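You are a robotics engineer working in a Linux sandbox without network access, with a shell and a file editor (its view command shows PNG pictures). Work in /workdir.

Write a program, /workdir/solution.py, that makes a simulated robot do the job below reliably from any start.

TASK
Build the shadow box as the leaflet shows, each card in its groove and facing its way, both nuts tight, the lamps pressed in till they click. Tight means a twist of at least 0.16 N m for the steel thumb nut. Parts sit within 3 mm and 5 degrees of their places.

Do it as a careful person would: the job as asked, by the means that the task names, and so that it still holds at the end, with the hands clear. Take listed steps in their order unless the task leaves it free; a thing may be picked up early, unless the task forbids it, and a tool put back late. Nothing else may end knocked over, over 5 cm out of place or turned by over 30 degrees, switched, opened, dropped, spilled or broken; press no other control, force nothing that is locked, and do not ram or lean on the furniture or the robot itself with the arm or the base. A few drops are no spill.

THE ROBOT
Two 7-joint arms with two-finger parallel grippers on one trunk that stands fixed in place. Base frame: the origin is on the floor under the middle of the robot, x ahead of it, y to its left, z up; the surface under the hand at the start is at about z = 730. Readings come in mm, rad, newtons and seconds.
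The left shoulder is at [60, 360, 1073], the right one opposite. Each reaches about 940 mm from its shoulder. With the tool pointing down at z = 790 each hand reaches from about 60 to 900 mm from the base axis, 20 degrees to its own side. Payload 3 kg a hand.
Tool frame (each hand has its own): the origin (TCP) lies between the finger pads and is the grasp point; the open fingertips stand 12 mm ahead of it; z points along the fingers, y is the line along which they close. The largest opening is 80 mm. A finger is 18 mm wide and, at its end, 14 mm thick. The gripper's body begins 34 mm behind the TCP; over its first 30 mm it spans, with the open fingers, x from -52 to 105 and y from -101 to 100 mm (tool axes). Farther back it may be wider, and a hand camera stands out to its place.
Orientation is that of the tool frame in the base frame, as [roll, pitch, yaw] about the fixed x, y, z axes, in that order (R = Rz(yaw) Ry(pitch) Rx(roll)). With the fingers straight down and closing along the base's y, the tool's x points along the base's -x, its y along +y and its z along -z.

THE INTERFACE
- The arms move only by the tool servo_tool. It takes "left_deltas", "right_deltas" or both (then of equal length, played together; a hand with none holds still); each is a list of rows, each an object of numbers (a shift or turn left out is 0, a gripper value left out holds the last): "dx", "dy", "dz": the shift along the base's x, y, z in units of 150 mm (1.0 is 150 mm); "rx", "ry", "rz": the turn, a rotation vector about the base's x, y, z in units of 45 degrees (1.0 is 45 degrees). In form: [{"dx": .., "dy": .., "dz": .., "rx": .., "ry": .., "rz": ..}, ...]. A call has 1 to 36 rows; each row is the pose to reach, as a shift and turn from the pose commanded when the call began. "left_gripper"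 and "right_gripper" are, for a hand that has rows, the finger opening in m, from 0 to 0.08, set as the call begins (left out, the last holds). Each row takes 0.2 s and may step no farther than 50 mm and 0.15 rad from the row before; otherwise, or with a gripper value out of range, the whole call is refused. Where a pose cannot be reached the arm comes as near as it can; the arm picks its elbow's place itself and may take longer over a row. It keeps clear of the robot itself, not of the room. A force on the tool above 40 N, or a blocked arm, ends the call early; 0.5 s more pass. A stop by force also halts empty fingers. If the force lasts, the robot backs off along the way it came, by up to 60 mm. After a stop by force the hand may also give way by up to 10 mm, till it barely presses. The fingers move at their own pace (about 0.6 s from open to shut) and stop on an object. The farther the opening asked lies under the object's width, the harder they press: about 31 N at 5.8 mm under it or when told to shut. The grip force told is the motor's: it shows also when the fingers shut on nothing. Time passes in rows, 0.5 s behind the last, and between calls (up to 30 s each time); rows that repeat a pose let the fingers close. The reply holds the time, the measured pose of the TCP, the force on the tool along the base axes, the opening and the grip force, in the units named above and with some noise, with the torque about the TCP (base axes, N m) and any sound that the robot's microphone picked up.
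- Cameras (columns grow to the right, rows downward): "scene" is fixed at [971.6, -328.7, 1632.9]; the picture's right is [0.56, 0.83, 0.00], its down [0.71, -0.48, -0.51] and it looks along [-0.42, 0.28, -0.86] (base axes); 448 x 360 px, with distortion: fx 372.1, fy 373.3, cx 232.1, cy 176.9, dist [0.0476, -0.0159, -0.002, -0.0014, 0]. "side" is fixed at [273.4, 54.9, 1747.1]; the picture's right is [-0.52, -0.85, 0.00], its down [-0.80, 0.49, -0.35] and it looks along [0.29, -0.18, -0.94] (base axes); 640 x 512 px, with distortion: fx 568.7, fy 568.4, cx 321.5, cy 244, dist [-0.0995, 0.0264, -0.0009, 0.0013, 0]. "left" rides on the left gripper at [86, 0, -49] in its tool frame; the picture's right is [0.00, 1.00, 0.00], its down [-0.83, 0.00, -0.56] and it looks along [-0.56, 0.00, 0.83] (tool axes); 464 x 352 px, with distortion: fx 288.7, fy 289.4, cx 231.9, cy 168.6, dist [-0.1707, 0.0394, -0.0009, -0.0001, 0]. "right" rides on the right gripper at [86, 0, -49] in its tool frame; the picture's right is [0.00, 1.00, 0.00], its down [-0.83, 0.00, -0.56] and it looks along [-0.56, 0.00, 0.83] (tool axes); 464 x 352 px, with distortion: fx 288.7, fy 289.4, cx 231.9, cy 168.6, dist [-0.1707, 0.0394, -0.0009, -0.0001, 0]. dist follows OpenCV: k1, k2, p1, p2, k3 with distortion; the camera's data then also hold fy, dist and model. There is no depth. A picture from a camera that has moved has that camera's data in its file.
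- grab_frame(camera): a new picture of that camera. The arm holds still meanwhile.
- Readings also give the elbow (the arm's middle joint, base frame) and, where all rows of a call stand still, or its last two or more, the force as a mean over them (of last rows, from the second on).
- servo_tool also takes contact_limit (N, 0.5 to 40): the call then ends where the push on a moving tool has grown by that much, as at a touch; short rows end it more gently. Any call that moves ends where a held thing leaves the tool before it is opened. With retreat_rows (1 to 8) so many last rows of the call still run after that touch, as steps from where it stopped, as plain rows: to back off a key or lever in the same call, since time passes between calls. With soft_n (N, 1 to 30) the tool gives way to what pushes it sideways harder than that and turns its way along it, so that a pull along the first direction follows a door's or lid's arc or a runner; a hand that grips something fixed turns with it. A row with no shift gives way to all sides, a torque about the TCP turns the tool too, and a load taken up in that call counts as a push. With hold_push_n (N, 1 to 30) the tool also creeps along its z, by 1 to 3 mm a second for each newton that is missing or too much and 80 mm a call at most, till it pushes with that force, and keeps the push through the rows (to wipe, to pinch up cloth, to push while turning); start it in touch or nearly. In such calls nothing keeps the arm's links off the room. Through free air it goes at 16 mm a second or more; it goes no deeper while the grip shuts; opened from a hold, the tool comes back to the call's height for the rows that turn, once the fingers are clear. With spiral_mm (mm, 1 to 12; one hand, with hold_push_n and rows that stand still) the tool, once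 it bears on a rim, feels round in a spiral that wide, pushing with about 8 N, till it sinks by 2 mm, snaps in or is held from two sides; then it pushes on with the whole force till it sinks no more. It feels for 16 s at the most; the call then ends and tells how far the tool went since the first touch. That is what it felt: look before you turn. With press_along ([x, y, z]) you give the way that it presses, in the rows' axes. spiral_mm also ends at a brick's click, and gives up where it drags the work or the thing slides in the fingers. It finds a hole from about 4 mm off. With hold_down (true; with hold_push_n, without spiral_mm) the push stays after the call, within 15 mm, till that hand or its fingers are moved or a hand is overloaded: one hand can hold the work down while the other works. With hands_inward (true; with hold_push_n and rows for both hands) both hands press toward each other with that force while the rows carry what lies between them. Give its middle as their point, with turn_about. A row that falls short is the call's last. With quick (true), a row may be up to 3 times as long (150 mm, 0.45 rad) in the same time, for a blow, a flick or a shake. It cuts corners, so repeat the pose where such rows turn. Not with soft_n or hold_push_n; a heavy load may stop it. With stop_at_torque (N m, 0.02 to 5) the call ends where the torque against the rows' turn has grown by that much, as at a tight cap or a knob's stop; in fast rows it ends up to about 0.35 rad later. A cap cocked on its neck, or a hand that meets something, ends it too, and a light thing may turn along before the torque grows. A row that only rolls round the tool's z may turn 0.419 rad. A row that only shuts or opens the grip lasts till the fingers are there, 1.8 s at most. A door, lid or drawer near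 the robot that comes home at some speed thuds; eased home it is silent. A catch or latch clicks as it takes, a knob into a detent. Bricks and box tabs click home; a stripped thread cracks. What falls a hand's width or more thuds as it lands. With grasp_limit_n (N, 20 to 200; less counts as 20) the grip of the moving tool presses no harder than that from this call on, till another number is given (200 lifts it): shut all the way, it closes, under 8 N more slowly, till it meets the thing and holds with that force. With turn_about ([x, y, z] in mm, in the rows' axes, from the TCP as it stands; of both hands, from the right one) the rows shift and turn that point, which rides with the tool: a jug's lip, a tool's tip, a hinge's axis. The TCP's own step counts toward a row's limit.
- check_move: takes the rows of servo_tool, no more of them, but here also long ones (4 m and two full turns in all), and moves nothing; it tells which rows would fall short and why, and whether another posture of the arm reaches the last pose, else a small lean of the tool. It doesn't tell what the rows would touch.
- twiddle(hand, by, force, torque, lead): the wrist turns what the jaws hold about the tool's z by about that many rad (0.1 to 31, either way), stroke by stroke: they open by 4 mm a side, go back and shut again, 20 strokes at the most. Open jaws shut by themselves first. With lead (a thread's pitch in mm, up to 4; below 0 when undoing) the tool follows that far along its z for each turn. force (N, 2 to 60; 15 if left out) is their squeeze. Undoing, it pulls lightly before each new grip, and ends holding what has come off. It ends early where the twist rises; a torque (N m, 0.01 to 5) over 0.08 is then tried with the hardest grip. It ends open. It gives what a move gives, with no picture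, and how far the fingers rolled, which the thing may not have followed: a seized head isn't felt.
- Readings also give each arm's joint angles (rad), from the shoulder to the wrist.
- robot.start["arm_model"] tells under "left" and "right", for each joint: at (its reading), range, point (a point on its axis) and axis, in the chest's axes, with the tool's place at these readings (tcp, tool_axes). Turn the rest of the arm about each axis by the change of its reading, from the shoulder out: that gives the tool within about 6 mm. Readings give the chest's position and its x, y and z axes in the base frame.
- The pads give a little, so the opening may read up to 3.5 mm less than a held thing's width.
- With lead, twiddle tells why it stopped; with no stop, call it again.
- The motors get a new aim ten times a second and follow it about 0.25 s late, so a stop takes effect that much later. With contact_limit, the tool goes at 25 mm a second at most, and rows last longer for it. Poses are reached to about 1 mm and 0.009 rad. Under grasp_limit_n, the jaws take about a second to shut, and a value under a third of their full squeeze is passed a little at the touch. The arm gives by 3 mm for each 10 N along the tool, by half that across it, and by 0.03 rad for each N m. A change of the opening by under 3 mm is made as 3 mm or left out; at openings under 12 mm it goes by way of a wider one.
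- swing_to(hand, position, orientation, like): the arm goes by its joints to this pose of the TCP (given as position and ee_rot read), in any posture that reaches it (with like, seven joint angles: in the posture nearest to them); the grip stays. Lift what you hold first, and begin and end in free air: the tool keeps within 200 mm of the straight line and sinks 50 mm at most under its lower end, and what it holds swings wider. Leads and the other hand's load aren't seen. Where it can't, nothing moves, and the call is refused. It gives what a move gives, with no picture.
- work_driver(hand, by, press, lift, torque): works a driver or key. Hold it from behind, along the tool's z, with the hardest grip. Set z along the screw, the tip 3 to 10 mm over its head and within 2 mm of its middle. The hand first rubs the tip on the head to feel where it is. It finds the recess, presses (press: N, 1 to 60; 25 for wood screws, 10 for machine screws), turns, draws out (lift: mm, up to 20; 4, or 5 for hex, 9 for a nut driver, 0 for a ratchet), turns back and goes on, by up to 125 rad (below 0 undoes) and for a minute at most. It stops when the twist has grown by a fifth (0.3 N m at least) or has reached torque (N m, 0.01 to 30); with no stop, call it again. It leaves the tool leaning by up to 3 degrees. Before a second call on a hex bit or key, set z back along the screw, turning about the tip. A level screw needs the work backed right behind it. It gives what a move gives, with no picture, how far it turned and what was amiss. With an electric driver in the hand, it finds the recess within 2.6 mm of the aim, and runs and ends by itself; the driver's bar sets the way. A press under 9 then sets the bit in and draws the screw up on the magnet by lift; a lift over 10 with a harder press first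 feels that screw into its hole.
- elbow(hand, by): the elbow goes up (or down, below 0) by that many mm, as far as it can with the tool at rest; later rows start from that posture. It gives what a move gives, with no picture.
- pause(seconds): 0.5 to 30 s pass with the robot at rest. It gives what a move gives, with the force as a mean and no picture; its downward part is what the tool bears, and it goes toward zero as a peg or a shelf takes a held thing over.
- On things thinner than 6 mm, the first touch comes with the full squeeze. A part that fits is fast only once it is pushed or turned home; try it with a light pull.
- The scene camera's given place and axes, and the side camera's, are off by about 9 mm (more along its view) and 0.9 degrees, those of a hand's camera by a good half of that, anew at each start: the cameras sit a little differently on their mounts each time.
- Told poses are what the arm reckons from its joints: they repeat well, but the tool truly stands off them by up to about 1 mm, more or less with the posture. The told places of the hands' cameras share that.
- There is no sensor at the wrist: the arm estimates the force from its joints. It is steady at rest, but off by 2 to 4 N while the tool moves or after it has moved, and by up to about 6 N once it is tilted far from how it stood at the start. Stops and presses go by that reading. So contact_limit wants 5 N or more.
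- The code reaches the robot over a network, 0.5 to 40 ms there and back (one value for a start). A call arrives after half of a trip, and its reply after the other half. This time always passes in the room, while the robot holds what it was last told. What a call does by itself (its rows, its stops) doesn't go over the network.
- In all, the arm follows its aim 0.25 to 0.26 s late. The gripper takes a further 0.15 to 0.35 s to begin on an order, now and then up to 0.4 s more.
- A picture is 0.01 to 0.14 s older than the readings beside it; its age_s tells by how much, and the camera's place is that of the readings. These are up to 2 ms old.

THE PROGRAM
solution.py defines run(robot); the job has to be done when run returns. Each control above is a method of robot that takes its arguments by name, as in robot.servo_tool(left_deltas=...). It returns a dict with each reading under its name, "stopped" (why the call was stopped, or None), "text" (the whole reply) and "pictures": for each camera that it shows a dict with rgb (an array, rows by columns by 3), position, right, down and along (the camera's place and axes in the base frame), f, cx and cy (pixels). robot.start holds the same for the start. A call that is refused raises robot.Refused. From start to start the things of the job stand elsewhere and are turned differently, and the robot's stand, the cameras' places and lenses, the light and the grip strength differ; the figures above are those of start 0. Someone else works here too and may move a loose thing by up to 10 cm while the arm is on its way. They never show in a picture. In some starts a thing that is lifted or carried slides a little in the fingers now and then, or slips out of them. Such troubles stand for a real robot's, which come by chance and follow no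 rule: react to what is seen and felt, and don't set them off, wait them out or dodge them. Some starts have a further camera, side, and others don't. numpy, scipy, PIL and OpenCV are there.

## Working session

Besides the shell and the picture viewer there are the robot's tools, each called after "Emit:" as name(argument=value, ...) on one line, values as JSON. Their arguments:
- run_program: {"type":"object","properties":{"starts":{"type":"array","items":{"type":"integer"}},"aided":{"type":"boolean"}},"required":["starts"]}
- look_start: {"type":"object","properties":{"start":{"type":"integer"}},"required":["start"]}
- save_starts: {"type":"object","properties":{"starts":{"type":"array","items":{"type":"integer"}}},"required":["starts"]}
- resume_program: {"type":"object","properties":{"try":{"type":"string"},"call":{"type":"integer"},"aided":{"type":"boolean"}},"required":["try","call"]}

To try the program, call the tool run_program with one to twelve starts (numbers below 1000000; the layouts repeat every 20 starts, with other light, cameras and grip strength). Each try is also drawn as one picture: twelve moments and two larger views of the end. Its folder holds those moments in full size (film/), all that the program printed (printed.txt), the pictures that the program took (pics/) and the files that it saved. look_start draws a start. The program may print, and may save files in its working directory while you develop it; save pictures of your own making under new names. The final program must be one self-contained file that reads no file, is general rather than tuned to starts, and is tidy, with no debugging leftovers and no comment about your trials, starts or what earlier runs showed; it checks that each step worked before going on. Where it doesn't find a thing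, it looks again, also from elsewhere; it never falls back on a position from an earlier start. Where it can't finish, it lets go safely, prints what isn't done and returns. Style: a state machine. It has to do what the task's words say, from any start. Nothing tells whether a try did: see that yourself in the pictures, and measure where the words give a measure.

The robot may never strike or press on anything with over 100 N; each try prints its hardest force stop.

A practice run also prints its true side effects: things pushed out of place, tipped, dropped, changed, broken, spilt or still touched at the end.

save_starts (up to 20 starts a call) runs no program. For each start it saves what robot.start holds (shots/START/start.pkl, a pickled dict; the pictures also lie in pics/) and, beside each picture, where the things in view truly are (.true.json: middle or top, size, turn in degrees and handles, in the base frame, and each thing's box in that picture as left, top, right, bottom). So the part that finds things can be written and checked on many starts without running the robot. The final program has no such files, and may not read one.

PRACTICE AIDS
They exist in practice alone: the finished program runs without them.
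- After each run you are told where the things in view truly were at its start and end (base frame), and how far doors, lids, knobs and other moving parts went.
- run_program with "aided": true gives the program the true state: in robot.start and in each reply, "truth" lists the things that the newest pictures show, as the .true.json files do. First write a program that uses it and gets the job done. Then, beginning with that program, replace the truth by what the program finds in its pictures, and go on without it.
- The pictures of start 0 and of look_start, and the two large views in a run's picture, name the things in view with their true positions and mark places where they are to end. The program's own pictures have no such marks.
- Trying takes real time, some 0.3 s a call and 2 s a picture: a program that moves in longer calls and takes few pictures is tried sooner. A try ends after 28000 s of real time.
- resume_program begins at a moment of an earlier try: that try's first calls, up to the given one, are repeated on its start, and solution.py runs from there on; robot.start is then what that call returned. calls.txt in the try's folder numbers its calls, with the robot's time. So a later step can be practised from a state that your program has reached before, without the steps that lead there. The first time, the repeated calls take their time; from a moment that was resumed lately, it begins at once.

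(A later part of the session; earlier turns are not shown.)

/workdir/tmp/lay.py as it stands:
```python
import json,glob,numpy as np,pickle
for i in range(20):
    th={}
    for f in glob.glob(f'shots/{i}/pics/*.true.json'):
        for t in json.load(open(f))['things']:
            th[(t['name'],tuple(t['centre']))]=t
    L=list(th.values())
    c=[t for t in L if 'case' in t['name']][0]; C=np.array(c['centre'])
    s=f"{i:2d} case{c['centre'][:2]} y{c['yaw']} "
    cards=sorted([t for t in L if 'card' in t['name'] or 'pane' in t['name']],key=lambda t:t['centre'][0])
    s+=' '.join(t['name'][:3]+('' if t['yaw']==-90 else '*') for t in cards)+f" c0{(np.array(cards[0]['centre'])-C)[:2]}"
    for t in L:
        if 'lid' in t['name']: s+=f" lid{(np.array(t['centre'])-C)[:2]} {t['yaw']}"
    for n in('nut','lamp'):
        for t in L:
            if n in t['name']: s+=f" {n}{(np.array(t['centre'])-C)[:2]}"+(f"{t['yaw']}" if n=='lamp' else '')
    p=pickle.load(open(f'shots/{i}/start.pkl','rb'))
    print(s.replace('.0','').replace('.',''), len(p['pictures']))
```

View /workdir/tmp/a.png

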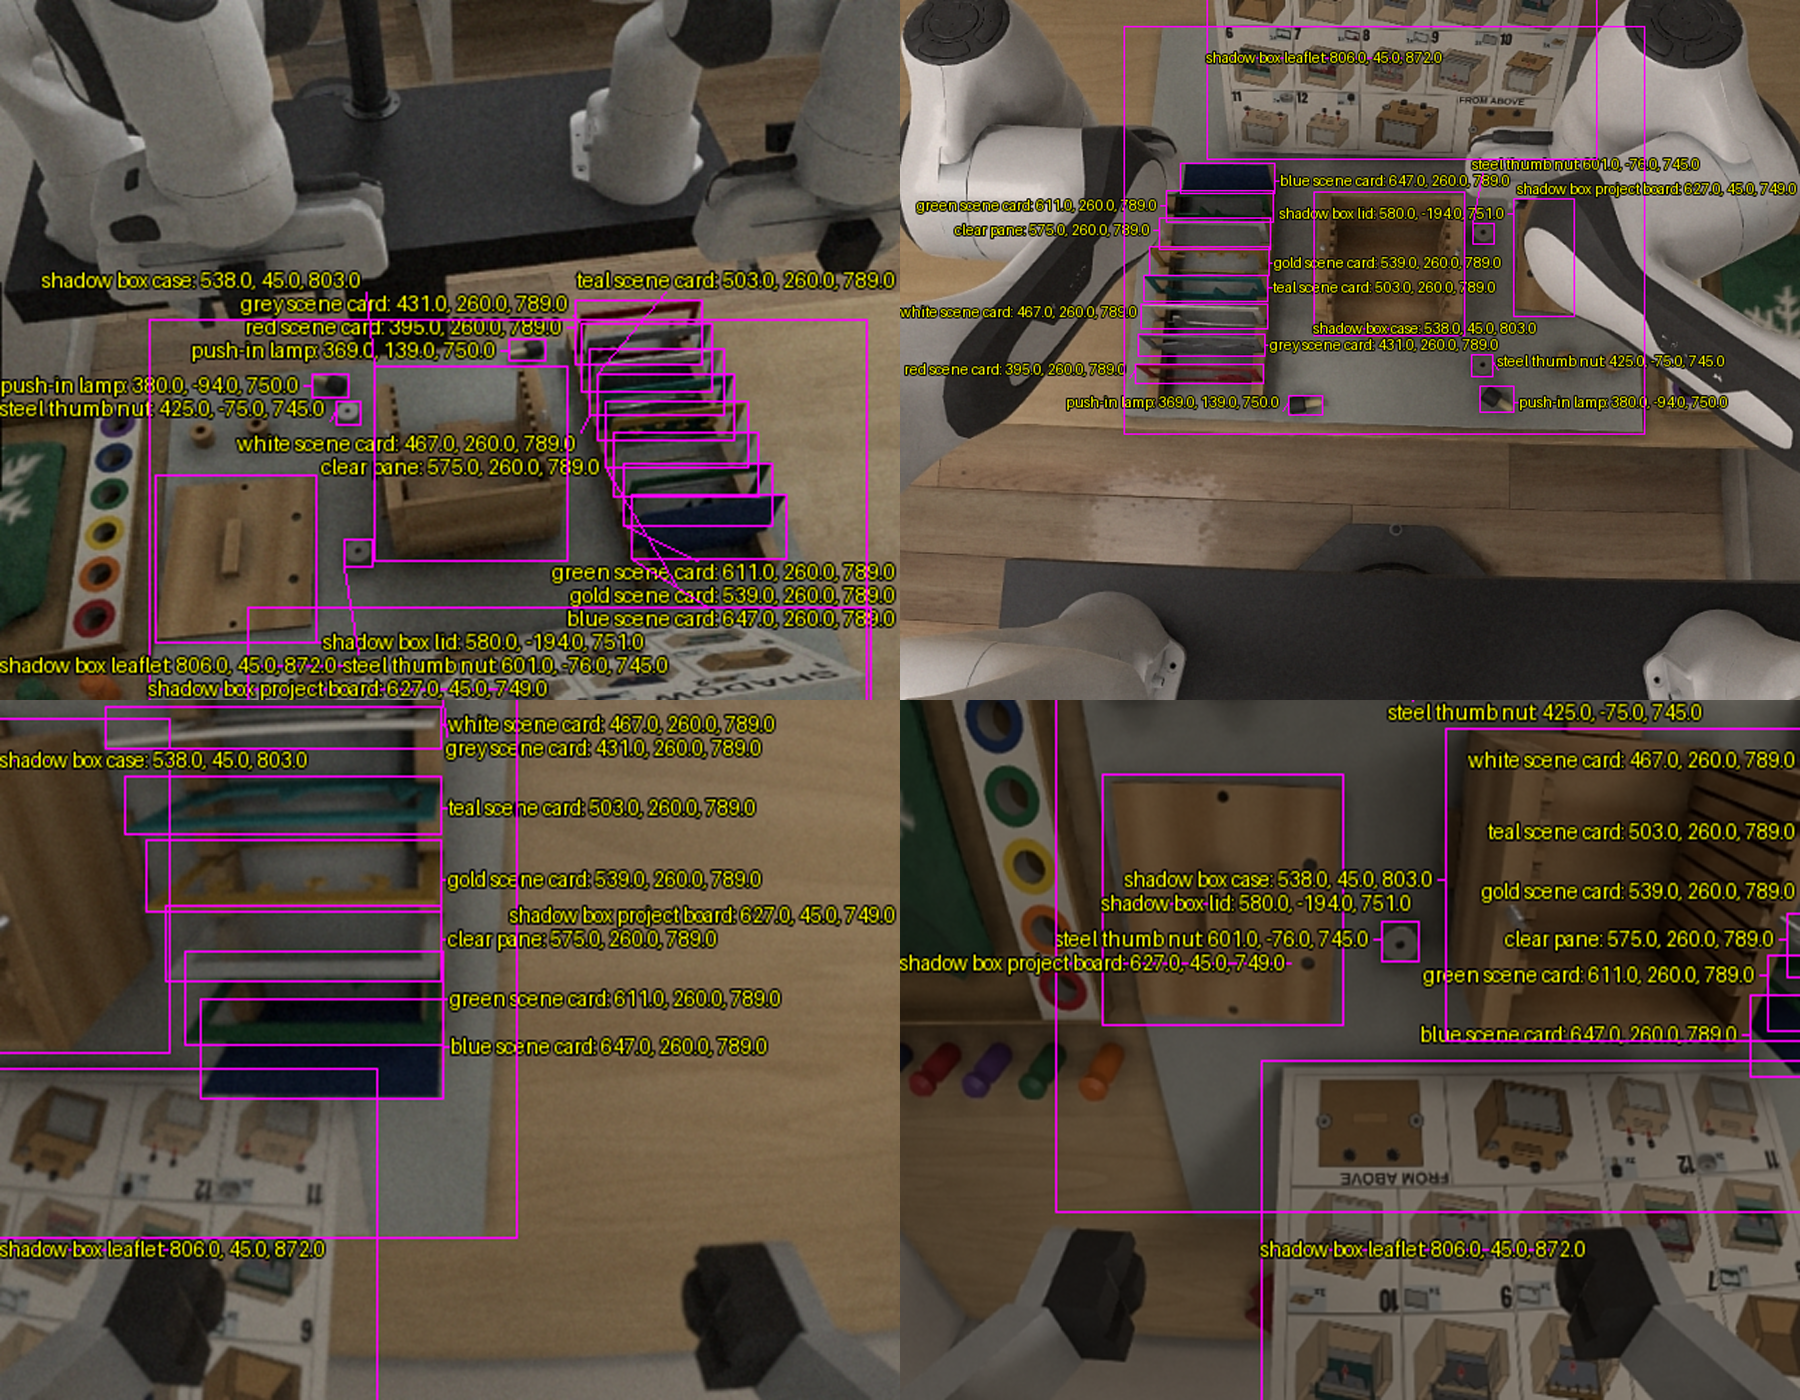

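```bash
cd /workdir; mkdir -p dev; cat > dev/base0.py <<'E'
import numpy as np, cv2, pickle, time
from scipy.spatial.transform import Rotation as Rot
DOWN=np.diag([-1.,1.,-1.])
CAM=np.array([86.,0,-49.])
def rv(v): return Rot.from_rotvec(np.asarray(v,float)).as_matrix()
def Rx(d): return rv([np.radians(d),0,0])
def Ry(d): return rv([0,np.radians(d),0])
def Rz(d): return rv([0,0,np.radians(d)])
def V(*a): return np.array(a,float)
class Bot:
    def __init__(s,robot):
        s.r=robot; s.last=robot.start; s.n=0
        s.cmd={h:s.pose(h) for h in('left','right')}
        s.shots=[]
    def pose(s,h):
        return np.array(s.last[h+'_position'],float),Rot.from_euler('xyz',s.last[h+'_ee_rot']).as_matrix()
    def rows(s,h,way,step=45,turn=0.14):
        p,R=s.cmd[h]; out=[]
        for q,Q in way:
            q=p if q is None else np.array(q,float); Q=R if Q is None else Q
            w=Rot.from_matrix(Q@R.T).as_rotvec()
            n=max(1,int(np.ceil(max(np.linalg.norm(q-p)/step,np.linalg.norm(w)/turn))))
            out+=[(p+(q-p)*k/n,rv(w*k/n)@R) for k in range(1,n+1)]
            p,R=q,Q
        return out
    def enc(s,h,poses):
        p,R=s.cmd[h]; o=[]
        for q,Q in poses:
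            d=(q-p)/150; w=Rot.from_matrix(Q@R.T).as_rotvec()/(np.pi/4)
            o.append(dict(dx=d[0],dy=d[1],dz=d[2],rx=w[0],ry=w[1],rz=w[2]))
        return [{k:float(v) for k,v in r.items()} for r in o]
    def go(s,h,*way,step=45,turn=0.14,grip=None,hold=0,verbose=False,**kw):
        rows=s.rows(h,way,step,turn); rows+= [rows[-1]]*hold
        while rows:
            n=18 if len(rows)>36 else 36
            part,rows=rows[:n],rows[n:]
            a={h+'_deltas':s.enc(h,part)}
            if grip is not None: a[h+'_gripper']=grip/1000
            s.last=r=s.r.servo_tool(**a,**kw)
            if verbose: print(r['text'])
            if r['stopped']:
                print('STOP',r['stopped']); s.cmd[h]=s.pose(h); return r
            s.cmd[h]=part[-1]
        p,R=s.pose(h)
        e=np.linalg.norm(p-s.cmd[h][0]); a=np.linalg.norm(Rot.from_matrix(R@s.cmd[h][1].T).as_rotvec())
        if e>3 or a>0.02: print('off',h,p-s.cmd[h][0],a, r['text'])
        return r
    def grab(s,c,name=''):
        s.last=r=s.r.grab_frame(camera=c)
        pic=r['pictures'][c]
        s.shots.append(dict(name=name,cam=c,pic=pic,truth=r.get('truth'),read={k:v for k,v in r.items() if k not in('pictures','truth')}))
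        return pic
    def save(s,f='shots.pkl'): pickle.dump(s.shots,open(f,'wb'))
    def cam_pose(s,target,dist,R):
        along=R@V(-0.5622,0,0.827)
        return target-along*dist-R@CAM,R
    def st(s,h,tag=''):
        r=s.last
        print(tag,'t',r['clock'],h,r[h+'_position'],'cmd',np.round(s.cmd[h][0],1),'F',r[h+'_contact_force'],'T',r[h+'_torque'],'w',r[h+'_width'],'g',r[h+'_grip_force'],'|',r['stopped'])
def truth(robot,name):
    t=robot.start['truth']
    t=t['things'] if isinstance(t,dict) else t
    return [x for x in t if name in x['name']]
E
cat > dev/ex1.py <<'E'
def run(robot):
    b=Bot(robot)
    print(type(robot.start['truth']), str(robot.start['truth'])[:300])
    C=np.array(truth(robot,'case')[0]['centre']); C[2]=0
    L=np.array(truth(robot,'leaflet')[0]['centre'])
    r=b.go('right',(V(400,-400,1100),DOWN),verbose=True)
    print(r.keys(), list(r.get('pictures',{})))
    R=Ry(-22)@DOWN
    b.go('left',(C+V(-50,100,1100),DOWN))
    b.go('left',b.cam_pose(L+V(-10,0,0),380,R)); b.grab('left','leaf'); print(b.last['text'])
    for z,x in((45,8),(-25,-32)):
        for y in(160,80,0,-80,-160):
            b.go('left',b.cam_pose(L+V(x,y,z)+V(12,0,20),190,R)); b.grab('left',f'leaf{z}_{y}')
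    b.go('left',(C+V(0,0,1050),DOWN))
    b.go('left',b.cam_pose(C+V(0,0,840),230,Ry(20)@DOWN)); b.grab('left','case')
    b.go('left',b.cam_pose(C+V(0,0,840),230,DOWN)); b.grab('left','case2')
    b.go('left',b.cam_pose(C+V(0,0,840),230,Rz(-90)@DOWN)); b.grab('left','case3')
    b.go('left',b.cam_pose(C+V(0,215,800),280,Rz(-70)@DOWN)); b.grab('left','rack1')
    b.go('left',b.cam_pose(C+V(-100,215,800),250,Ry(-15)@DOWN)); b.grab('left','rack2')
    b.go('left',b.cam_pose(C+V(0,215,800),300,Ry(25)@DOWN)); b.grab('left','rack3')
    b.go('left',(V(450,400,1100),DOWN))
    lid=np.array(truth(robot,'lid')[0]['centre'])
    b.go('right',b.cam_pose(lid,260,Ry(20)@DOWN)); b.grab('right','lid')
    b.go('right',b.cam_pose(C+V(-120,-230,745),170,DOWN)); b.grab('right','small')
    b.go('right',b.cam_pose(C+V(-120,-230,745),170,Ry(20)@DOWN)); b.grab('right','small2')
    b.go('right',(V(400,-400,1100),DOWN))
    b.save()
E
cat dev/base0.py dev/ex1.py > solution.py
```

```text
(no output)
```

Emit:
run_program(starts=[3], aided=true)

```text
start 3: the program ran to its end; ended at 47 s after 45 calls; force stops 0; side effects: none; picture: runs/003_start3/film.png
truly, at the start (base frame, mm): clear pane middle [575.0, 160.0, 789.0], turned -90.0 degrees; white scene card middle [467.0, 160.0, 789.0], turned -90.0 degrees; red scene card middle [395.0, 160.0, 789.0], turned -90.0 degrees; green scene card middle [611.0, 160.0, 789.0], turned -90.0 degrees; teal scene card middle [503.0, 160.0, 789.0], turned -90.0 degrees; grey scene card middle [431.0, 160.0, 789.0], turned -90.0 degrees; gold scene card middle [539.0, 160.0, 789.0], turned -90.0 degrees; blue scene card middle [647.0, 160.0, 789.0], turned -90.0 degrees; shadow box lid middle [598.0, -270.0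, 751.0], turned -90.0 degrees; steel thumb nut middle [369.0, -213.0, 745.0], turned 142.0 degrees; push-in lamp middle [485.0, -299.0, 750.0], turned -15.0 degrees; steel thumb nut middle [379.0, -99.0, 745.0], turned -11.0 degrees; push-in lamp middle [470.0, -336.0, 750.0], turned 100.0 degrees; shadow box case middle [538.0, -55.0, 803.0], turned -90.0 degrees; shadow box project board middle [627.0, -55.0, 749.0], turned -90.0 degrees; shadow box leaflet middle [806.0, -55.0, 872.0], turned -90.0 degrees
truly, at the end (base frame, mm): clear pane middle [575.0, 160.0, 789.0], turned -90.0 degrees; white scene card middle [467.0, 160.0, 789.0], turned -90.0 degrees; red scene card middle [395.0, 160.0, 789.0], turned -90.0 degrees; green scene card middle [611.0, 160.0, 789.0], turned -90.0 degrees; teal scene card middle [503.0, 160.0, 789.0], turned -90.0 degrees; grey scene card middle [431.0, 160.0, 789.0], turned -90.0 degrees; gold scene card middle [539.0, 160.0, 789.0], turned -90.0 degrees; blue scene card middle [647.0, 160.0, 789.0], turned -90.0 degrees; shadow box lid middle [598.0, -270.0, 751.0], turned -90.0 degrees; steel thumb nut middle [369.0, -213.0, 745.0], turned 142.0 degrees; push-in lamp middle [485.0, -299.0, 750.0], turned -15.0 degrees; steel thumb nut middle [379.0, -99.0, 745.0], turned -11.0 degrees; push-in lamp middle [470.0, -336.0, 750.0], turned 100.0 degrees; gift tray middle [517.0, -545.0, 742.0], turned -90.0 degrees; folded green t-shirt middle [517.0, -568.0, 744.0], turned -91.0 degrees
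, -0.0001], [0.0, 0.0001, 1.0]]
off left [-1.98004181 90.2        -0.45622019] 0.005486689536149229 clock: 33.2
left_position: [342.5, 250.2, 937.8]
left_ee_rot: [3.138, 0.266, 3.14]
left_contact_force: [0.6, -0.6, 1.1]
left_torque: [0.18, 0.15, 0.05]
left_width: 79.9
left_grip_force: 0.0
left_joint angles: [-0.49, -1.419, 1.314, 3.033, 1.403, 1.203, -0.414]
left_elbow: [-174.9, 144.0, 1140.9]
right_position: [399.8, -400.0, 1100.3]
right_ee_rot: [-3.14, 0.0, -3.14]
right_contact_force: [1.1, 0.8, 2.0]
right_torque: [-0.12, 0.07, -0.05]
right_width: 79.9
right_grip_force: 0.1
right_joint angles: [0.031, -0.682, -0.127, 2.621, -0.087, 1.199, -0.038]
right_elbow: [-74.9, -375.1, 1370.1]
left joints allow a turn about the tool's z of: [3.142, -2.443]
chest position: [-0.1, 0.1, 1072.9]
chest axes: [[1.0, 0.0, 0.0001], [0.0, 1.0, 0.0], [-0.0001, 0.0, 1.0]]
off left [-2.42789424 89.3        -0.27950591] 0.005628610180093403 clock: 35.6
left_position: [544.8, 249.3, 1015.1]
left_ee_rot: [3.142, -0.431, -3.14]
left_contact_force: [1.1, -2.7, -0.2]
left_torque: [0.31, 0.24, -0.16]
left_width: 79.9
left_grip_force: 0.0
left_joint angles: [-1.714, -0.939, 1.562, 1.897, 0.789, 1.784, -0.415]
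left_elbow: [178.2, 120.1, 1260.0]
right_position: [399.8, -400.0, 1100.2]
right_ee_rot: [-3.14, 0.0, -3.14]
right_contact_force: [0.0, -0.3, 1.5]
right_torque: [0.1, -0.01, 0.09]
right_width: 79.9
right_grip_force: 0.1
right_joint angles: [0.031, -0.682, -0.129, 2.621, -0.087, 1.199, -0.038]
right_elbow: [-74.9, -375.1, 1370.1]
left joints allow a turn about the tool's z of: [3.665, -2.793]
chest position: [0.0, 0.1, 1072.9]
chest axes: [[1.0, 0.0, 0.0], [0.0, 1.0, 0.0], [0.0, 0.0, 1.0]]
off left [-0.9 89.5  0.5] 0.005815007568442627 clock: 38.3
left_position: [449.1, 489.5, 1100.5]
left_ee_rot: [-3.14, 0.0, 3.136]
left_contact_force: [-0.3, -1.6, 0.2]
left_torque: [0.13, 0.06, -0.2]
left_width: 79.9
left_grip_force: 0.1
left_joint angles: [-1.559, -0.923, 0.983, 2.389, 0.735, 1.433, -0.953]
left_elbow: [126.0, 134.9, 1300.1]
right_position: [399.8, -400.1, 1100.2]
right_ee_rot: [-3.14, 0.0, -3.14]
right_contact_force: [-0.3, -0.1, 1.1]
right_torque: [0.09, -0.08, -0.06]
right_width: 79.9
right_grip_force: 0.1
right_joint angles: [0.03, -0.682, -0.129, 2.621, -0.089, 1.199, -0.038]
right_elbow: [-74.9, -375.1, 1370.1]
left joints allow a turn about the tool's z of: [3.142, -3.316]
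chest position: [0.0, 0.1, 1072.9]
chest axes: [[1.0, 0.0, 0.0], [0.0, 1.0, 0.0], [0.0, 0.0, 1.0]]
```

```bash
cd /workdir; ls runs/003_start3 runs/003_start3/pics | head -80; head -c 5000 runs/003_start3/printed.txt; cat runs/003_start3/calls.txt | head -20
```

```text
runs/003_start3:
calls.txt
film
film.png
pics
printed.txt
shots.pkl
solution.py

runs/003_start3/pics:
000_left.json
000_left.png
000_right.json
000_right.png
000_scene.json
000_scene.png
000_side.json
000_side.png
005_left.json
005_left.png
007_left.json
007_left.png
009_left.json
009_left.png
011_left.json
011_left.png
014_left.json
014_left.png
016_left.json
016_left.png
018_left.json
018_left.png
020_left.json
020_left.png
023_left.json
023_left.png
025_left.json
025_left.png
027_left.json
027_left.png
031_left.json
031_left.png
033_left.json
033_left.png
036_left.json
036_left.png
038_left.json
038_left.png
040_left.json
040_left.png
043_left.json
043_left.png
047_right.json
047_right.png
049_right.json
049_right.png
051_right.json
051_right.png
<class 'list'> [{'name': 'clear pane', 'centre': [575.0, 160.0, 789.0], 'size': [136.0, 2.0, 100.0], 'yaw': -90.0, 'tilt': 0, 'foot_top_z': [739.0, 839.0]}, {'name': 'white scene card', 'centre': [467.0, 160.0, 789.0], 'size': [136.0, 2.0, 100.0], 'yaw': -90.0, 'tilt': 0, 'foot_top_z': [739.0, 839.0]}, {'name': 'r
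clock: 1.8
left_position: [605.1, 218.2, 1063.2]
left_ee_rot: [-3.136, 0.005, -3.137]
left_contact_force: [1.1, -0.6, 0.0]
left_torque: [0.11, 0.17, 0.05]
left_width: 79.9
left_grip_force: 0.1
left_joint angles: [0.168, 0.051, 0.087, 2.028, -0.002, 1.058, 0.262]
left_elbow: [154.9, 336.8, 1385.0]
right_position: [399.6, -399.9, 1099.9]
right_ee_rot: [3.14, 0.002, -3.138]
right_contact_force: [0.7, 0.2, -0.1]
right_torque: [0.05, 0.02, -0.01]
right_width: 79.9
right_grip_force: 0.0
right_joint angles: [0.031, -0.684, -0.131, 2.625, -0.087, 1.197, -0.042]
right_elbow: [-76.2, -374.9, 1370.0]
right joints allow a turn about the tool's z of: [3.142, -4.538]
chest position: [0.2, 0.2, 1072.9]
chest axes: [[1.0, -0.0001, -0.0003], [0.0001, 1.0, -0.0001], [0.0003, 0.0001, 1.0]]
dict_keys(['stopped', 'text', 'clock', 'left_position', 'left_ee_rot', 'left_contact_force', 'left_torque', 'left_width', 'left_grip_force', 'left_joint angles', 'left_elbow', 'right_position', 'right_ee_rot', 'right_contact_force', 'right_torque', 'right_width', 'right_grip_force', 'right_joint angles', 'right_elbow', "right joints allow a turn about the tool's z of", 'chest position', 'chest axes', 'truth', 'pictures']) []
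taken
off left [-1.19167557 10.9        -0.75783013] 0.0024714576651810533 clock: 11.3
left_position: [765.0, -124.1, 1028.7]
left_ee_rot: [3.142, 0.382, -3.14]
left_contact_force: [0.3, -1.5, -0.1]
left_torque: [0.24, 0.05, 0.07]
left_width: 79.9
left_grip_force: 0.0
left_joint angles: [0.609, 1.157, 0.148, 0.447, -0.386, 1.248, 0.719]
left_elbow: [317.0, 165.9, 1124.9]
left hand out of reach, approached as far as the arm can: row 2 (row 2: the arm is stretched; short by 12.0 mm and 0.0 rad)
right_position: [399.9, -400.3, 1100.2]
right_ee_rot: [-3.14, 0.0, -3.14]
right_contact_force: [1.1, 0.6, 0.3]
right_torque: [-0.11, 0.19, -0.02]
right_width: 79.9
right_grip_force: 0.1
right_joint angles: [0.031, -0.681, -0.129, 2.621, -0.089, 1.199, -0.038]
right_elbow: [-74.9, -375.1, 1370.1]
left joints allow a turn about the tool's z of: [4.363, -1.396]
chest position: [0.0, 0.1, 1072.9]
chest axes: [[1.0, -0.0001, 0.0], [0.0001, 1.0, 0.0], [0.0, 0.0, 1.0]]
off left [-2.19167557e+00  8.97000000e+01 -5.78301326e-02] 0.0014769370732352787 clock: 12.4
left_position: [764.0, -125.3, 1029.4]
left_ee_rot: [-3.141, 0.384, -3.14]
left_contact_force: [0.4, -1.4, 0.4]
left_torque: [0.24, 0.07, -0.03]
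left_width: 79.9
left_grip_force: 0.1
left_joint angles: [0.614, 1.134, 0.126, 0.487, -0.365, 1.229, 0.724]
left_elbow: [316.0, 167.0, 1133.1]
left hand out of reach, approached as far as the arm can: row 1 (row 1: the arm is stretched; short by 39.0 mm and 0.0 rad)
right_position: [399.9, -400.2, 1100.2]
right_ee_rot: [-3.14, 0.0, -3.14]
right_contact_force: [1.1, 0.7, 0.3]
right_torque: [-0.12, 0.19, -0.02]
right_width: 79.9
right_grip_force: 0.0
right_joint angles: [0.031, -0.681, -0.129, 2.621, -0.089, 1.199, -0.038]
right_elbow: [-74.9, -375.1, 1370.1]
left joints allow a turn about the tool's z of: [4.363, -1.396]
chest position: [0.0, 0.1, 1072.9]
chest axes: [[1.0, 0.0, 0.0], [0.0, 1.0, 0.0], [0.0, 0.0, 1.0]]
off left [-1.59167557e+00  9.06000000e+01  4.21698674e-02] 0.006679477862687676 clock: 15.2
left_position: [724.6, 195.6, 959.5]
left_ee_rot: [-3.14, 0.386, 3.136]
left_contact_force: [1.2, -0.8, -0.9]
left_torque: [0.08, 0.19, 0.0]
left_width: 79.9
left_grip_force: 0.0
left_joint angles: [0.093, 0.4, 0.155, 1.953, -0.34, 0.436, 0.503]
left_elbow: [256.1, 329.1, 1331.9]
right_position: [400.0, -400.1, 1100.1]
right_ee_rot: [-3.14, 0.0, -3.14]
right_contact_force: [1.0, 0.3, 0.5]
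right_torque: [0.08, 0.1, 0.03]
right_width: 79.9
right_grip_force: 0.0
right_joint angles: [0.031, -0.681, -0.129, 2.621, -0.089, 1.199, -0.038]
right_elbow: [-74.9, -375.1, 1370.1]
left joints allow a turn about the tool's z of: [4.538, -2.443]
chest position: [0.0, 0.1, 1072.9]
chest axes: [[1.0, 0.0001, 0.0], [-0.0001, 1.0, 0.0001], [0.0, -0.0001, 1.0]]
off left [-1.09167557 89.9        -0.15783013] 0.00247145766518106 clock: 16.2
left_position: [725.1, 114.9, 959.3]
left_ee_rot: [3.14, 0.382, -3.142]
left_contact_force: [1.2, -0.1, -0.7]
left_torque: [0.01, 0.23, -0.04]
left_width: 79.9
left_grip_force: 0.1
left_joint angles: [0.236, 0.468, 0.136, 1.833, -0.393, 0.515, 0.658]
left_elbow: [267.0, 298.9, 1318.1]
right_position: [399.8, -400.2, 1100.3]
right_ee_rot: [-3.14, 0.002, -3.14]
right_contact_force: [0.8, 0.7, 0.2]
right_torque: [0.02, 0.09, -0.05]
right_width: 79.9
right_grip_force: 0.1
right_joint angles: [0.03, -0.682, -0.129, 2.621, -0.089, 1.199, -0.038]
right_elbow: [-74.9, -375.1, 1370.1]
left joints allow a turn about the to1 1.8 s servo_tool
2 3.3 s servo_tool
3 5.4 s servo_tool
4 5.4 s grab_frame
5 7.9 s servo_tool
6 8.0 s grab_frame
7 8.9 s servo_tool
8 8.9 s grab_frame
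9 9.9 s servo_tool
10 9.9 s grab_frame
11 11.3 s servo_tool
12 11.3 s grab_frame
13 12.4 s servo_tool
14 12.4 s grab_frame
15 15.2 s servo_tool
16 15.2 s grab_frame
17 16.2 s servo_tool
18 16.2 s grab_frame
19 17.1 s servo_tool
20 17.2 s grab_frame
```

```bash
cd /workdir; cat > dev/show.py <<'E'
import sys,pickle,cv2,numpy as np,re
# show.py run regex scale cols [rot]
def sheet(ims,cols,out):
    h=max(i.shape[0] for i in ims); w=max(i.shape[1] for i in ims)
    ims=[cv2.copyMakeBorder(i,0,h-i.shape[0],0,w-i.shape[1],0) for i in ims]
    while len(ims)%cols: ims.append(np.zeros_like(ims[0]))
    cv2.imwrite(out,np.vstack([np.hstack(ims[i:i+cols]) for i in range(0,len(ims),cols)])[:,:,::-1])
def bright(im):
    return np.clip(im.astype(float)*(235/np.percentile(im,99)),0,255).astype(np.uint8)
if __name__=='__main__':
    import glob
    run=glob.glob(f'runs/{sys.argv[1]}*')[0]
    S=pickle.load(open(run+'/shots.pkl','rb'))
    sc=float(sys.argv[3]); ims=[]
    for k,s in enumerate(S):
        if re.fullmatch(sys.argv[2],s['name']):
            im=bright(s['pic']['rgb'])
            if len(sys.argv)>5: im=im[::-1,::-1]
            im=cv2.resize(im,None,fx=sc,fy=sc,interpolation=cv2.INTER_CUBIC)
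            cv2.putText(im,f"{k}:{s['name']}",(4,14),0,0.5,(255,255,0),1); ims.append(im)
    sheet(ims,int(sys.argv[4]),'tmp/a.png'); print(len(ims))
E
python3 dev/show.py 003 'leaf(45|-25)_(160|80|0)' 1.4 3 r
```

```text
6
```

View /workdir/tmp/a.png

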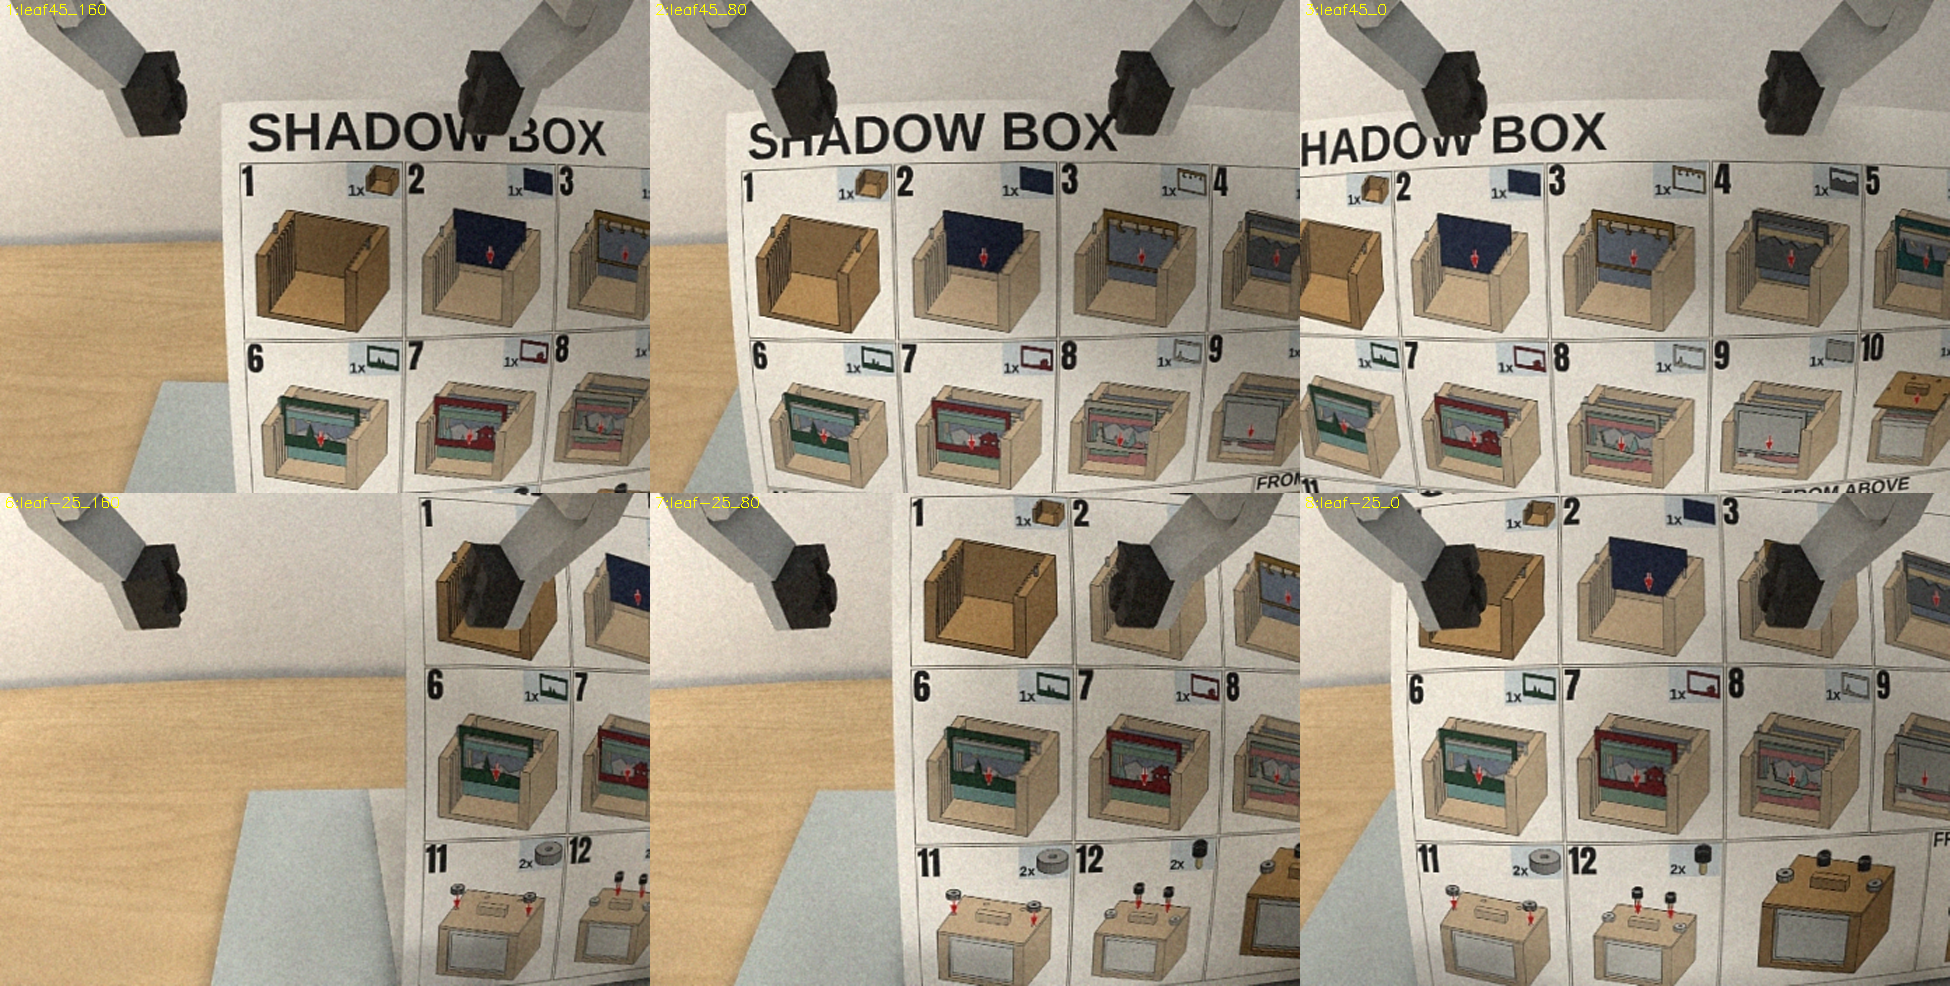

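```bash
cd /workdir; python3 dev/show.py 003 '(case|rack|lid|small).*' 1.4 3 r
```

```text
9
```

View /workdir/tmp/a.png

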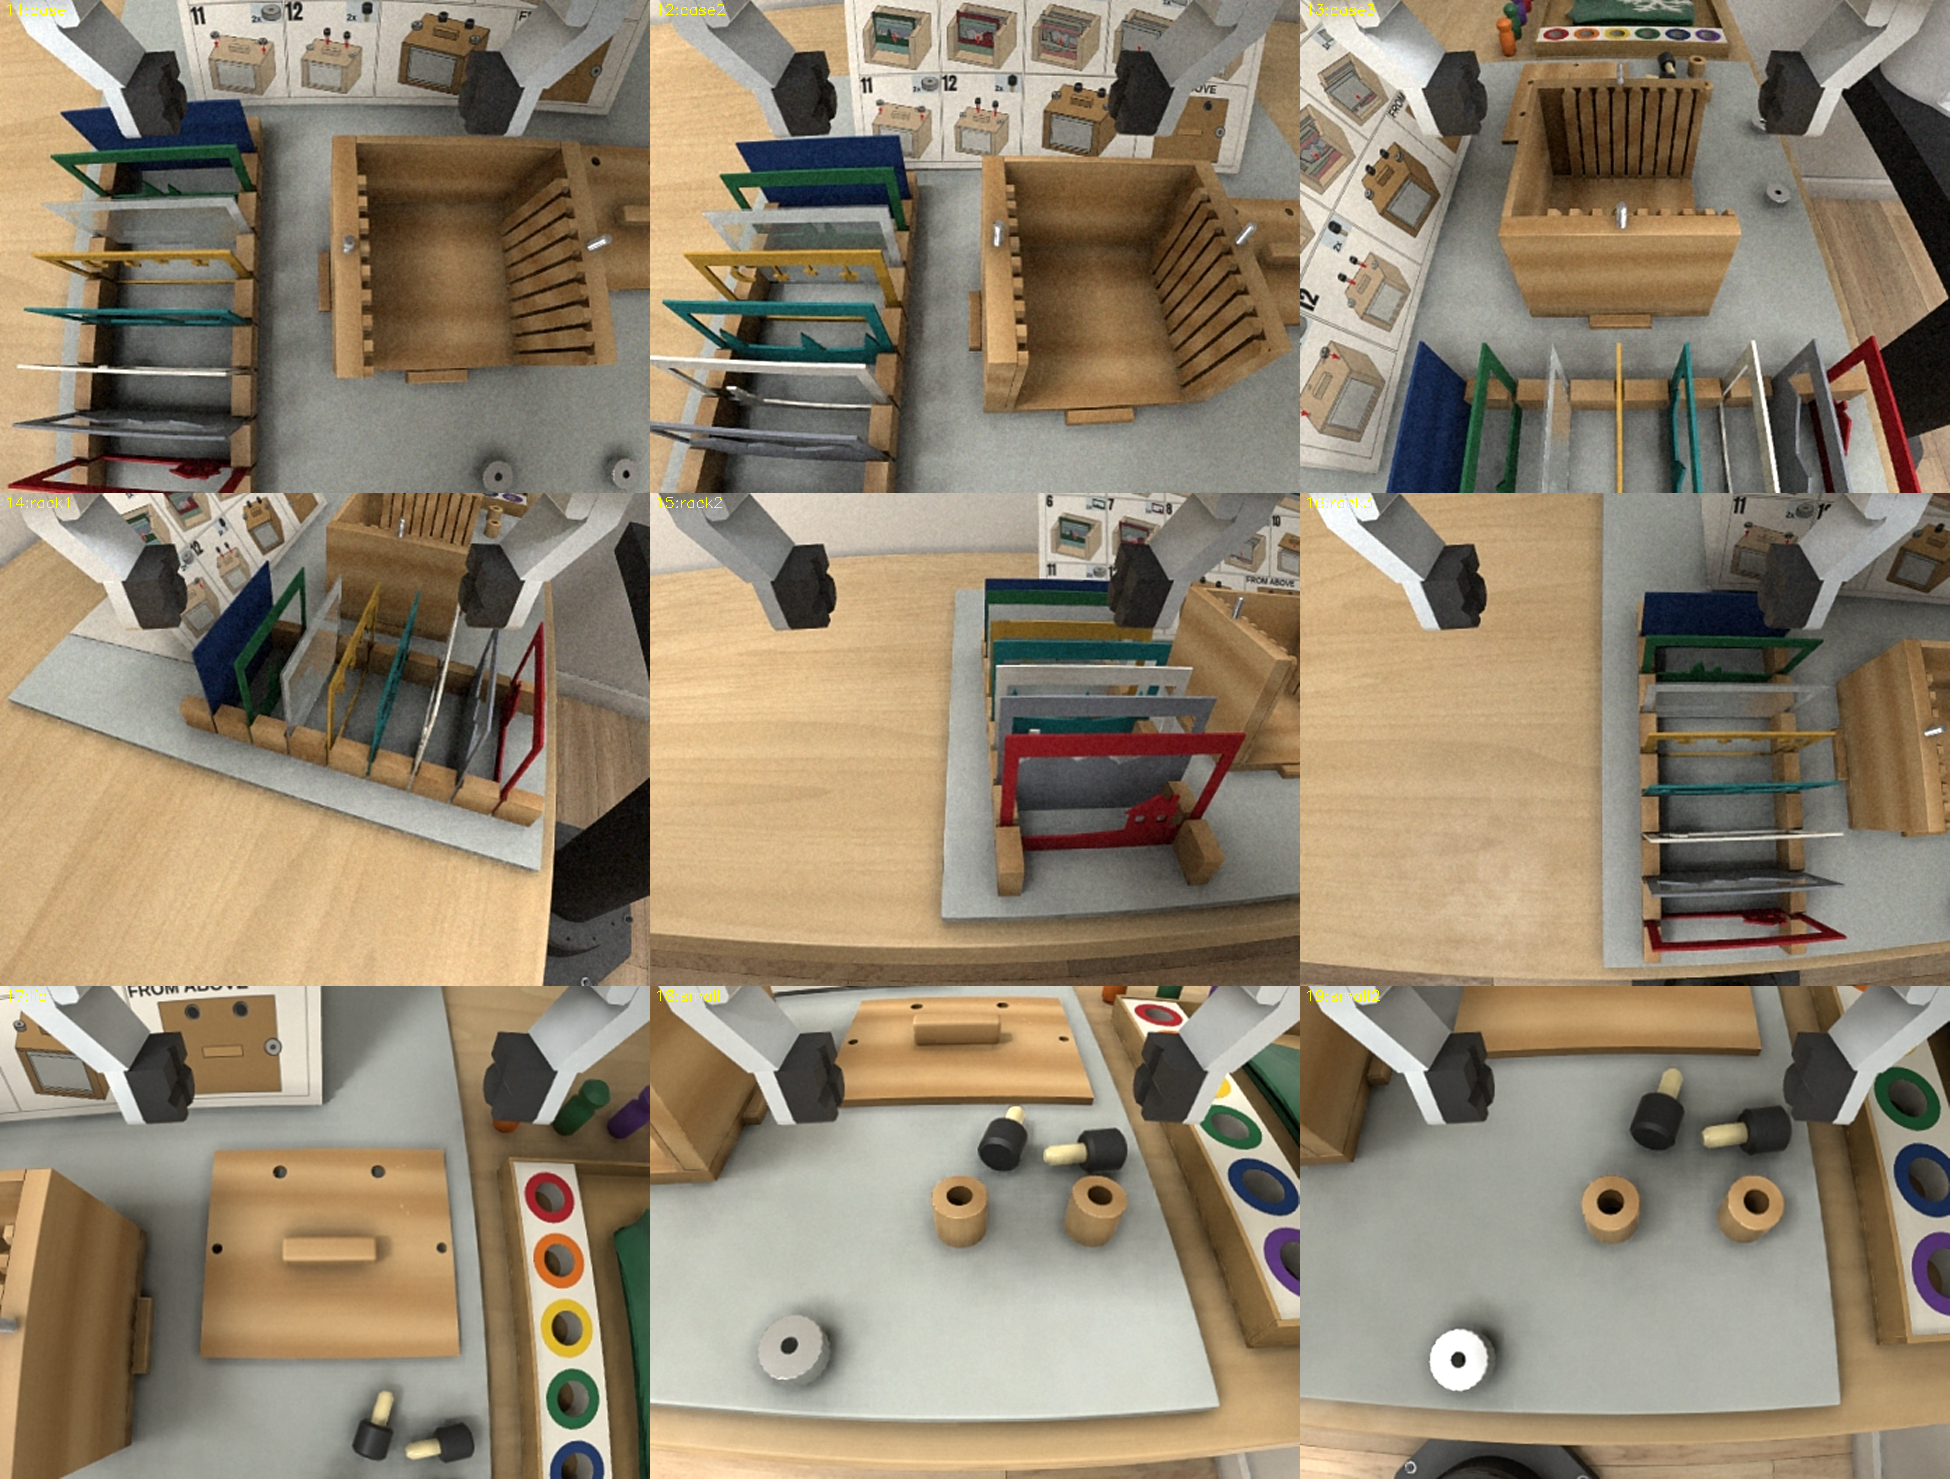

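```bash
cd /workdir
python3 - <<'E'
s=open('dev/base0.py').read()
s=s.replace("""            if r['stopped']:
                print('STOP',r['stopped']); s.cmd[h]=s.pose(h); return r
""","""            if r['stopped'] or 'out of reach' in r['text']:
                print('STOP',r['stopped'],[l for l in r['text'].split('\\n') if 'reach' in l]); s.cmd[h]=s.pose(h); return r
""")
s=s.replace("""        if e>3 or a>0.02: print('off',h,p-s.cmd[h][0],a, r['text'])
""","""        if e>3 or a>0.02: print('off',h,p-s.cmd[h][0],a)
        s.errs.append(np.r_[p-s.cmd[h][0],Rot.from_matrix(R@s.cmd[h][1].T).as_rotvec()*1000])
""").replace("s.shots=[]","s.shots=[]; s.errs=[]")
open('dev/base0.py','w').write(s)
E
cat > dev/ex2.py <<'E'
def run(robot):
    b=Bot(robot)
    C=np.array(truth(robot,'case')[0]['centre']); C[2]=0
    # hand portraits
    b.go('right',(V(450,-300,1150),DOWN))
    b.go('left',(V(500,130,1000),DOWN))
    Rr=Rz(90)@Ry(-50)@DOWN
    b.go('right',(V(500,-300,1150),Rz(90)@DOWN))
    b.go('right',b.cam_pose(V(500,130,1065),330,Rr))
    for a in (0,-45,-90,45,90,135):
        b.go('left',(V(500,130,1000),Rz(a)@DOWN),hold=2); b.grab('right',f'hand{a}')
    b.go('left',(V(500,130,1000),Rz(0)@DOWN),hold=2,grip=0); b.grab('right',f'handshut')
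    b.go('left',(V(500,130,1000),Rz(90)@DOWN),hold=2,grip=20); b.grab('right',f'hand20')
    b.go('left',(V(450,400,1100),DOWN),grip=80)
    b.go('right',(V(450,-300,1100),Rz(90)@DOWN),(V(450,-300,1100),DOWN))
    for h,s in(('right',-1),('left',1)):
        b.go(h,(C+V(0,0,1020),DOWN))
        for yaw in (0,45,90,-45,-90):
            for tilt,d in((0,220),(25,200)):
                b.go(h,b.cam_pose(C+V(0,0,840),d,Rz(yaw*-s)@Ry(tilt)@DOWN),hold=1); b.grab(h,f'case_{h}_{yaw}_{tilt}')
        for y in(-1,1):
            b.go(h,b.cam_pose(C+V(0,60*y,850),150,Ry(25)@DOWN),hold=1); b.grab(h,f'casenear_{h}_{y}')
        b.go(h,b.cam_pose(C+V(0,0,800),230,Ry(-12)@DOWN),hold=1); b.grab(h,f'casefront_{h}')
        b.go(h,(C+V(60,0,1060),DOWN),hold=1); b.grab(h,f'casehigh_{h}')
        b.go(h,(C+V(-50,s*215,1020),DOWN),hold=1); b.grab(h,f'wide_{h}')
        if h=='right':
            lid=np.array(truth(robot,'lid')[0]['centre'])
            for yaw,tilt in((0,25),(0,0),(70,10),(-60,10)):
                b.go(h,b.cam_pose(lid+V(0,0,20),200,Rz(yaw)@Ry(tilt)@DOWN),hold=1); b.grab(h,f'lid_{yaw}_{tilt}')
            for yaw,tilt in((0,25),(0,0),(60,10),(-70,0)):
                b.go(h,b.cam_pose(C+V(-110,-225,760),170,Rz(yaw)@Ry(tilt)@DOWN),hold=1); b.grab(h,f'small_{yaw}_{tilt}')
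            b.go(h,(C+V(-50,s*215,1020),DOWN))
        else:
            for yaw,tilt in((0,25),(-90,25),(90,25),(-90,0)):
                b.go(h,b.cam_pose(C+V(-17,215,830),230,Rz(yaw)@Ry(tilt)@DOWN),hold=1); b.grab(h,f'rack_{yaw}_{tilt}')
            b.go(h,(C+V(-50,s*215,1020),DOWN))
        b.go(h,(V(450,s*400,1100),DOWN))
    b.save()
    e=np.array(b.errs); print(np.round(e.mean(0),2),np.round(e.std(0),2),np.round(abs(e).max(0),2))
E
cat dev/base0.py dev/ex2.py > solution.py
```

```text
(no output)
```

Emit:
run_program(starts=[7], aided=true)

```text
start 7: the program ran to its end; ended at 151 s after 112 calls; force stops 0; side effects: none; picture: runs/004_start7/film.png
truly, at the start (base frame, mm): clear pane middle [575.0, 210.0, 789.0], turned -90.0 degrees; white scene card middle [467.0, 210.0, 789.0], turned -90.0 degrees; red scene card middle [395.0, 210.0, 789.0], turned -90.0 degrees; green scene card middle [611.0, 210.0, 789.0], turned -90.0 degrees; teal scene card middle [503.0, 210.0, 789.0], turned -90.0 degrees; grey scene card middle [431.0, 210.0, 789.0], turned -90.0 degrees; gold scene card middle [539.0, 210.0, 789.0], turned -90.0 degrees; blue scene card middle [647.0, 210.0, 789.0], turned -90.0 degrees; shadow box lid middle [598.0, -220.0, 751.0], turned -90.0 degrees; steel thumb nut middle [420.0, 25.0, 745.0], turned 174.0 degrees; push-in lamp middle [425.0, -193.0, 750.0], turned -106.0 degrees; steel thumb nut middle [387.0, -257.0, 745.0], turned 58.0 degrees; push-in lamp middle [384.0, -206.0, 750.0], turned -113.0 degrees; shadow box case middle [538.0, -5.0, 803.0], turned -90.0 degrees; shadow box leaflet middle [806.0, -5.0, 872.0], turned -90.0 degrees; shadow box project board middle [627.0, -5.0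, 749.0], turned -90.0 degrees
truly, at the end (base frame, mm): clear pane middle [575.0, 210.0, 789.0], turned -90.0 degrees; white scene card middle [467.0, 210.0, 789.0], turned -90.0 degrees; red scene card middle [395.0, 210.0, 789.0], turned -90.0 degrees; green scene card middle [611.0, 210.0, 789.0], turned -90.0 degrees; teal scene card middle [503.0, 210.0, 789.0], turned -90.0 degrees; grey scene card middle [431.0, 210.0, 789.0], turned -90.0 degrees; gold scene card middle [539.0, 210.0, 789.0], turned -90.0 degrees; blue scene card middle [647.0, 210.0, 789.0], turned -90.0 degrees; shadow box lid middle [598.0, -220.0, 751.0], turned -90.0 degrees; steel thumb nut middle [420.0, 25.0, 745.0], turned 174.0 degrees; push-in lamp middle [425.0, -193.0, 750.0], turned -106.0 degrees; steel thumb nut middle [387.0, -257.0, 745.0], turned 58.0 degrees; push-in lamp middle [384.0, -206.0, 750.0], turned -113.0 degrees; gift tray middle [517.0, -495.0, 742.0], turned -90.0 degrees; folded green t-shirt middle [518.0, -518.0, 744.0], turned -91.0 degrees; green peg stamp middle [704.0, -415.0, 758.0], turned -90.0 degrees
[ 0.33 -0.19 -0.14  0.21 -0.02  0.28] [0.34 0.37 0.31 2.22 2.3  2.39] [1.1  1.6  0.67 5.94 5.97 5.75]
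```

```bash
cd /workdir; python3 dev/show.py 004 'hand.*' 1.05 4 r
```

```text
8
```

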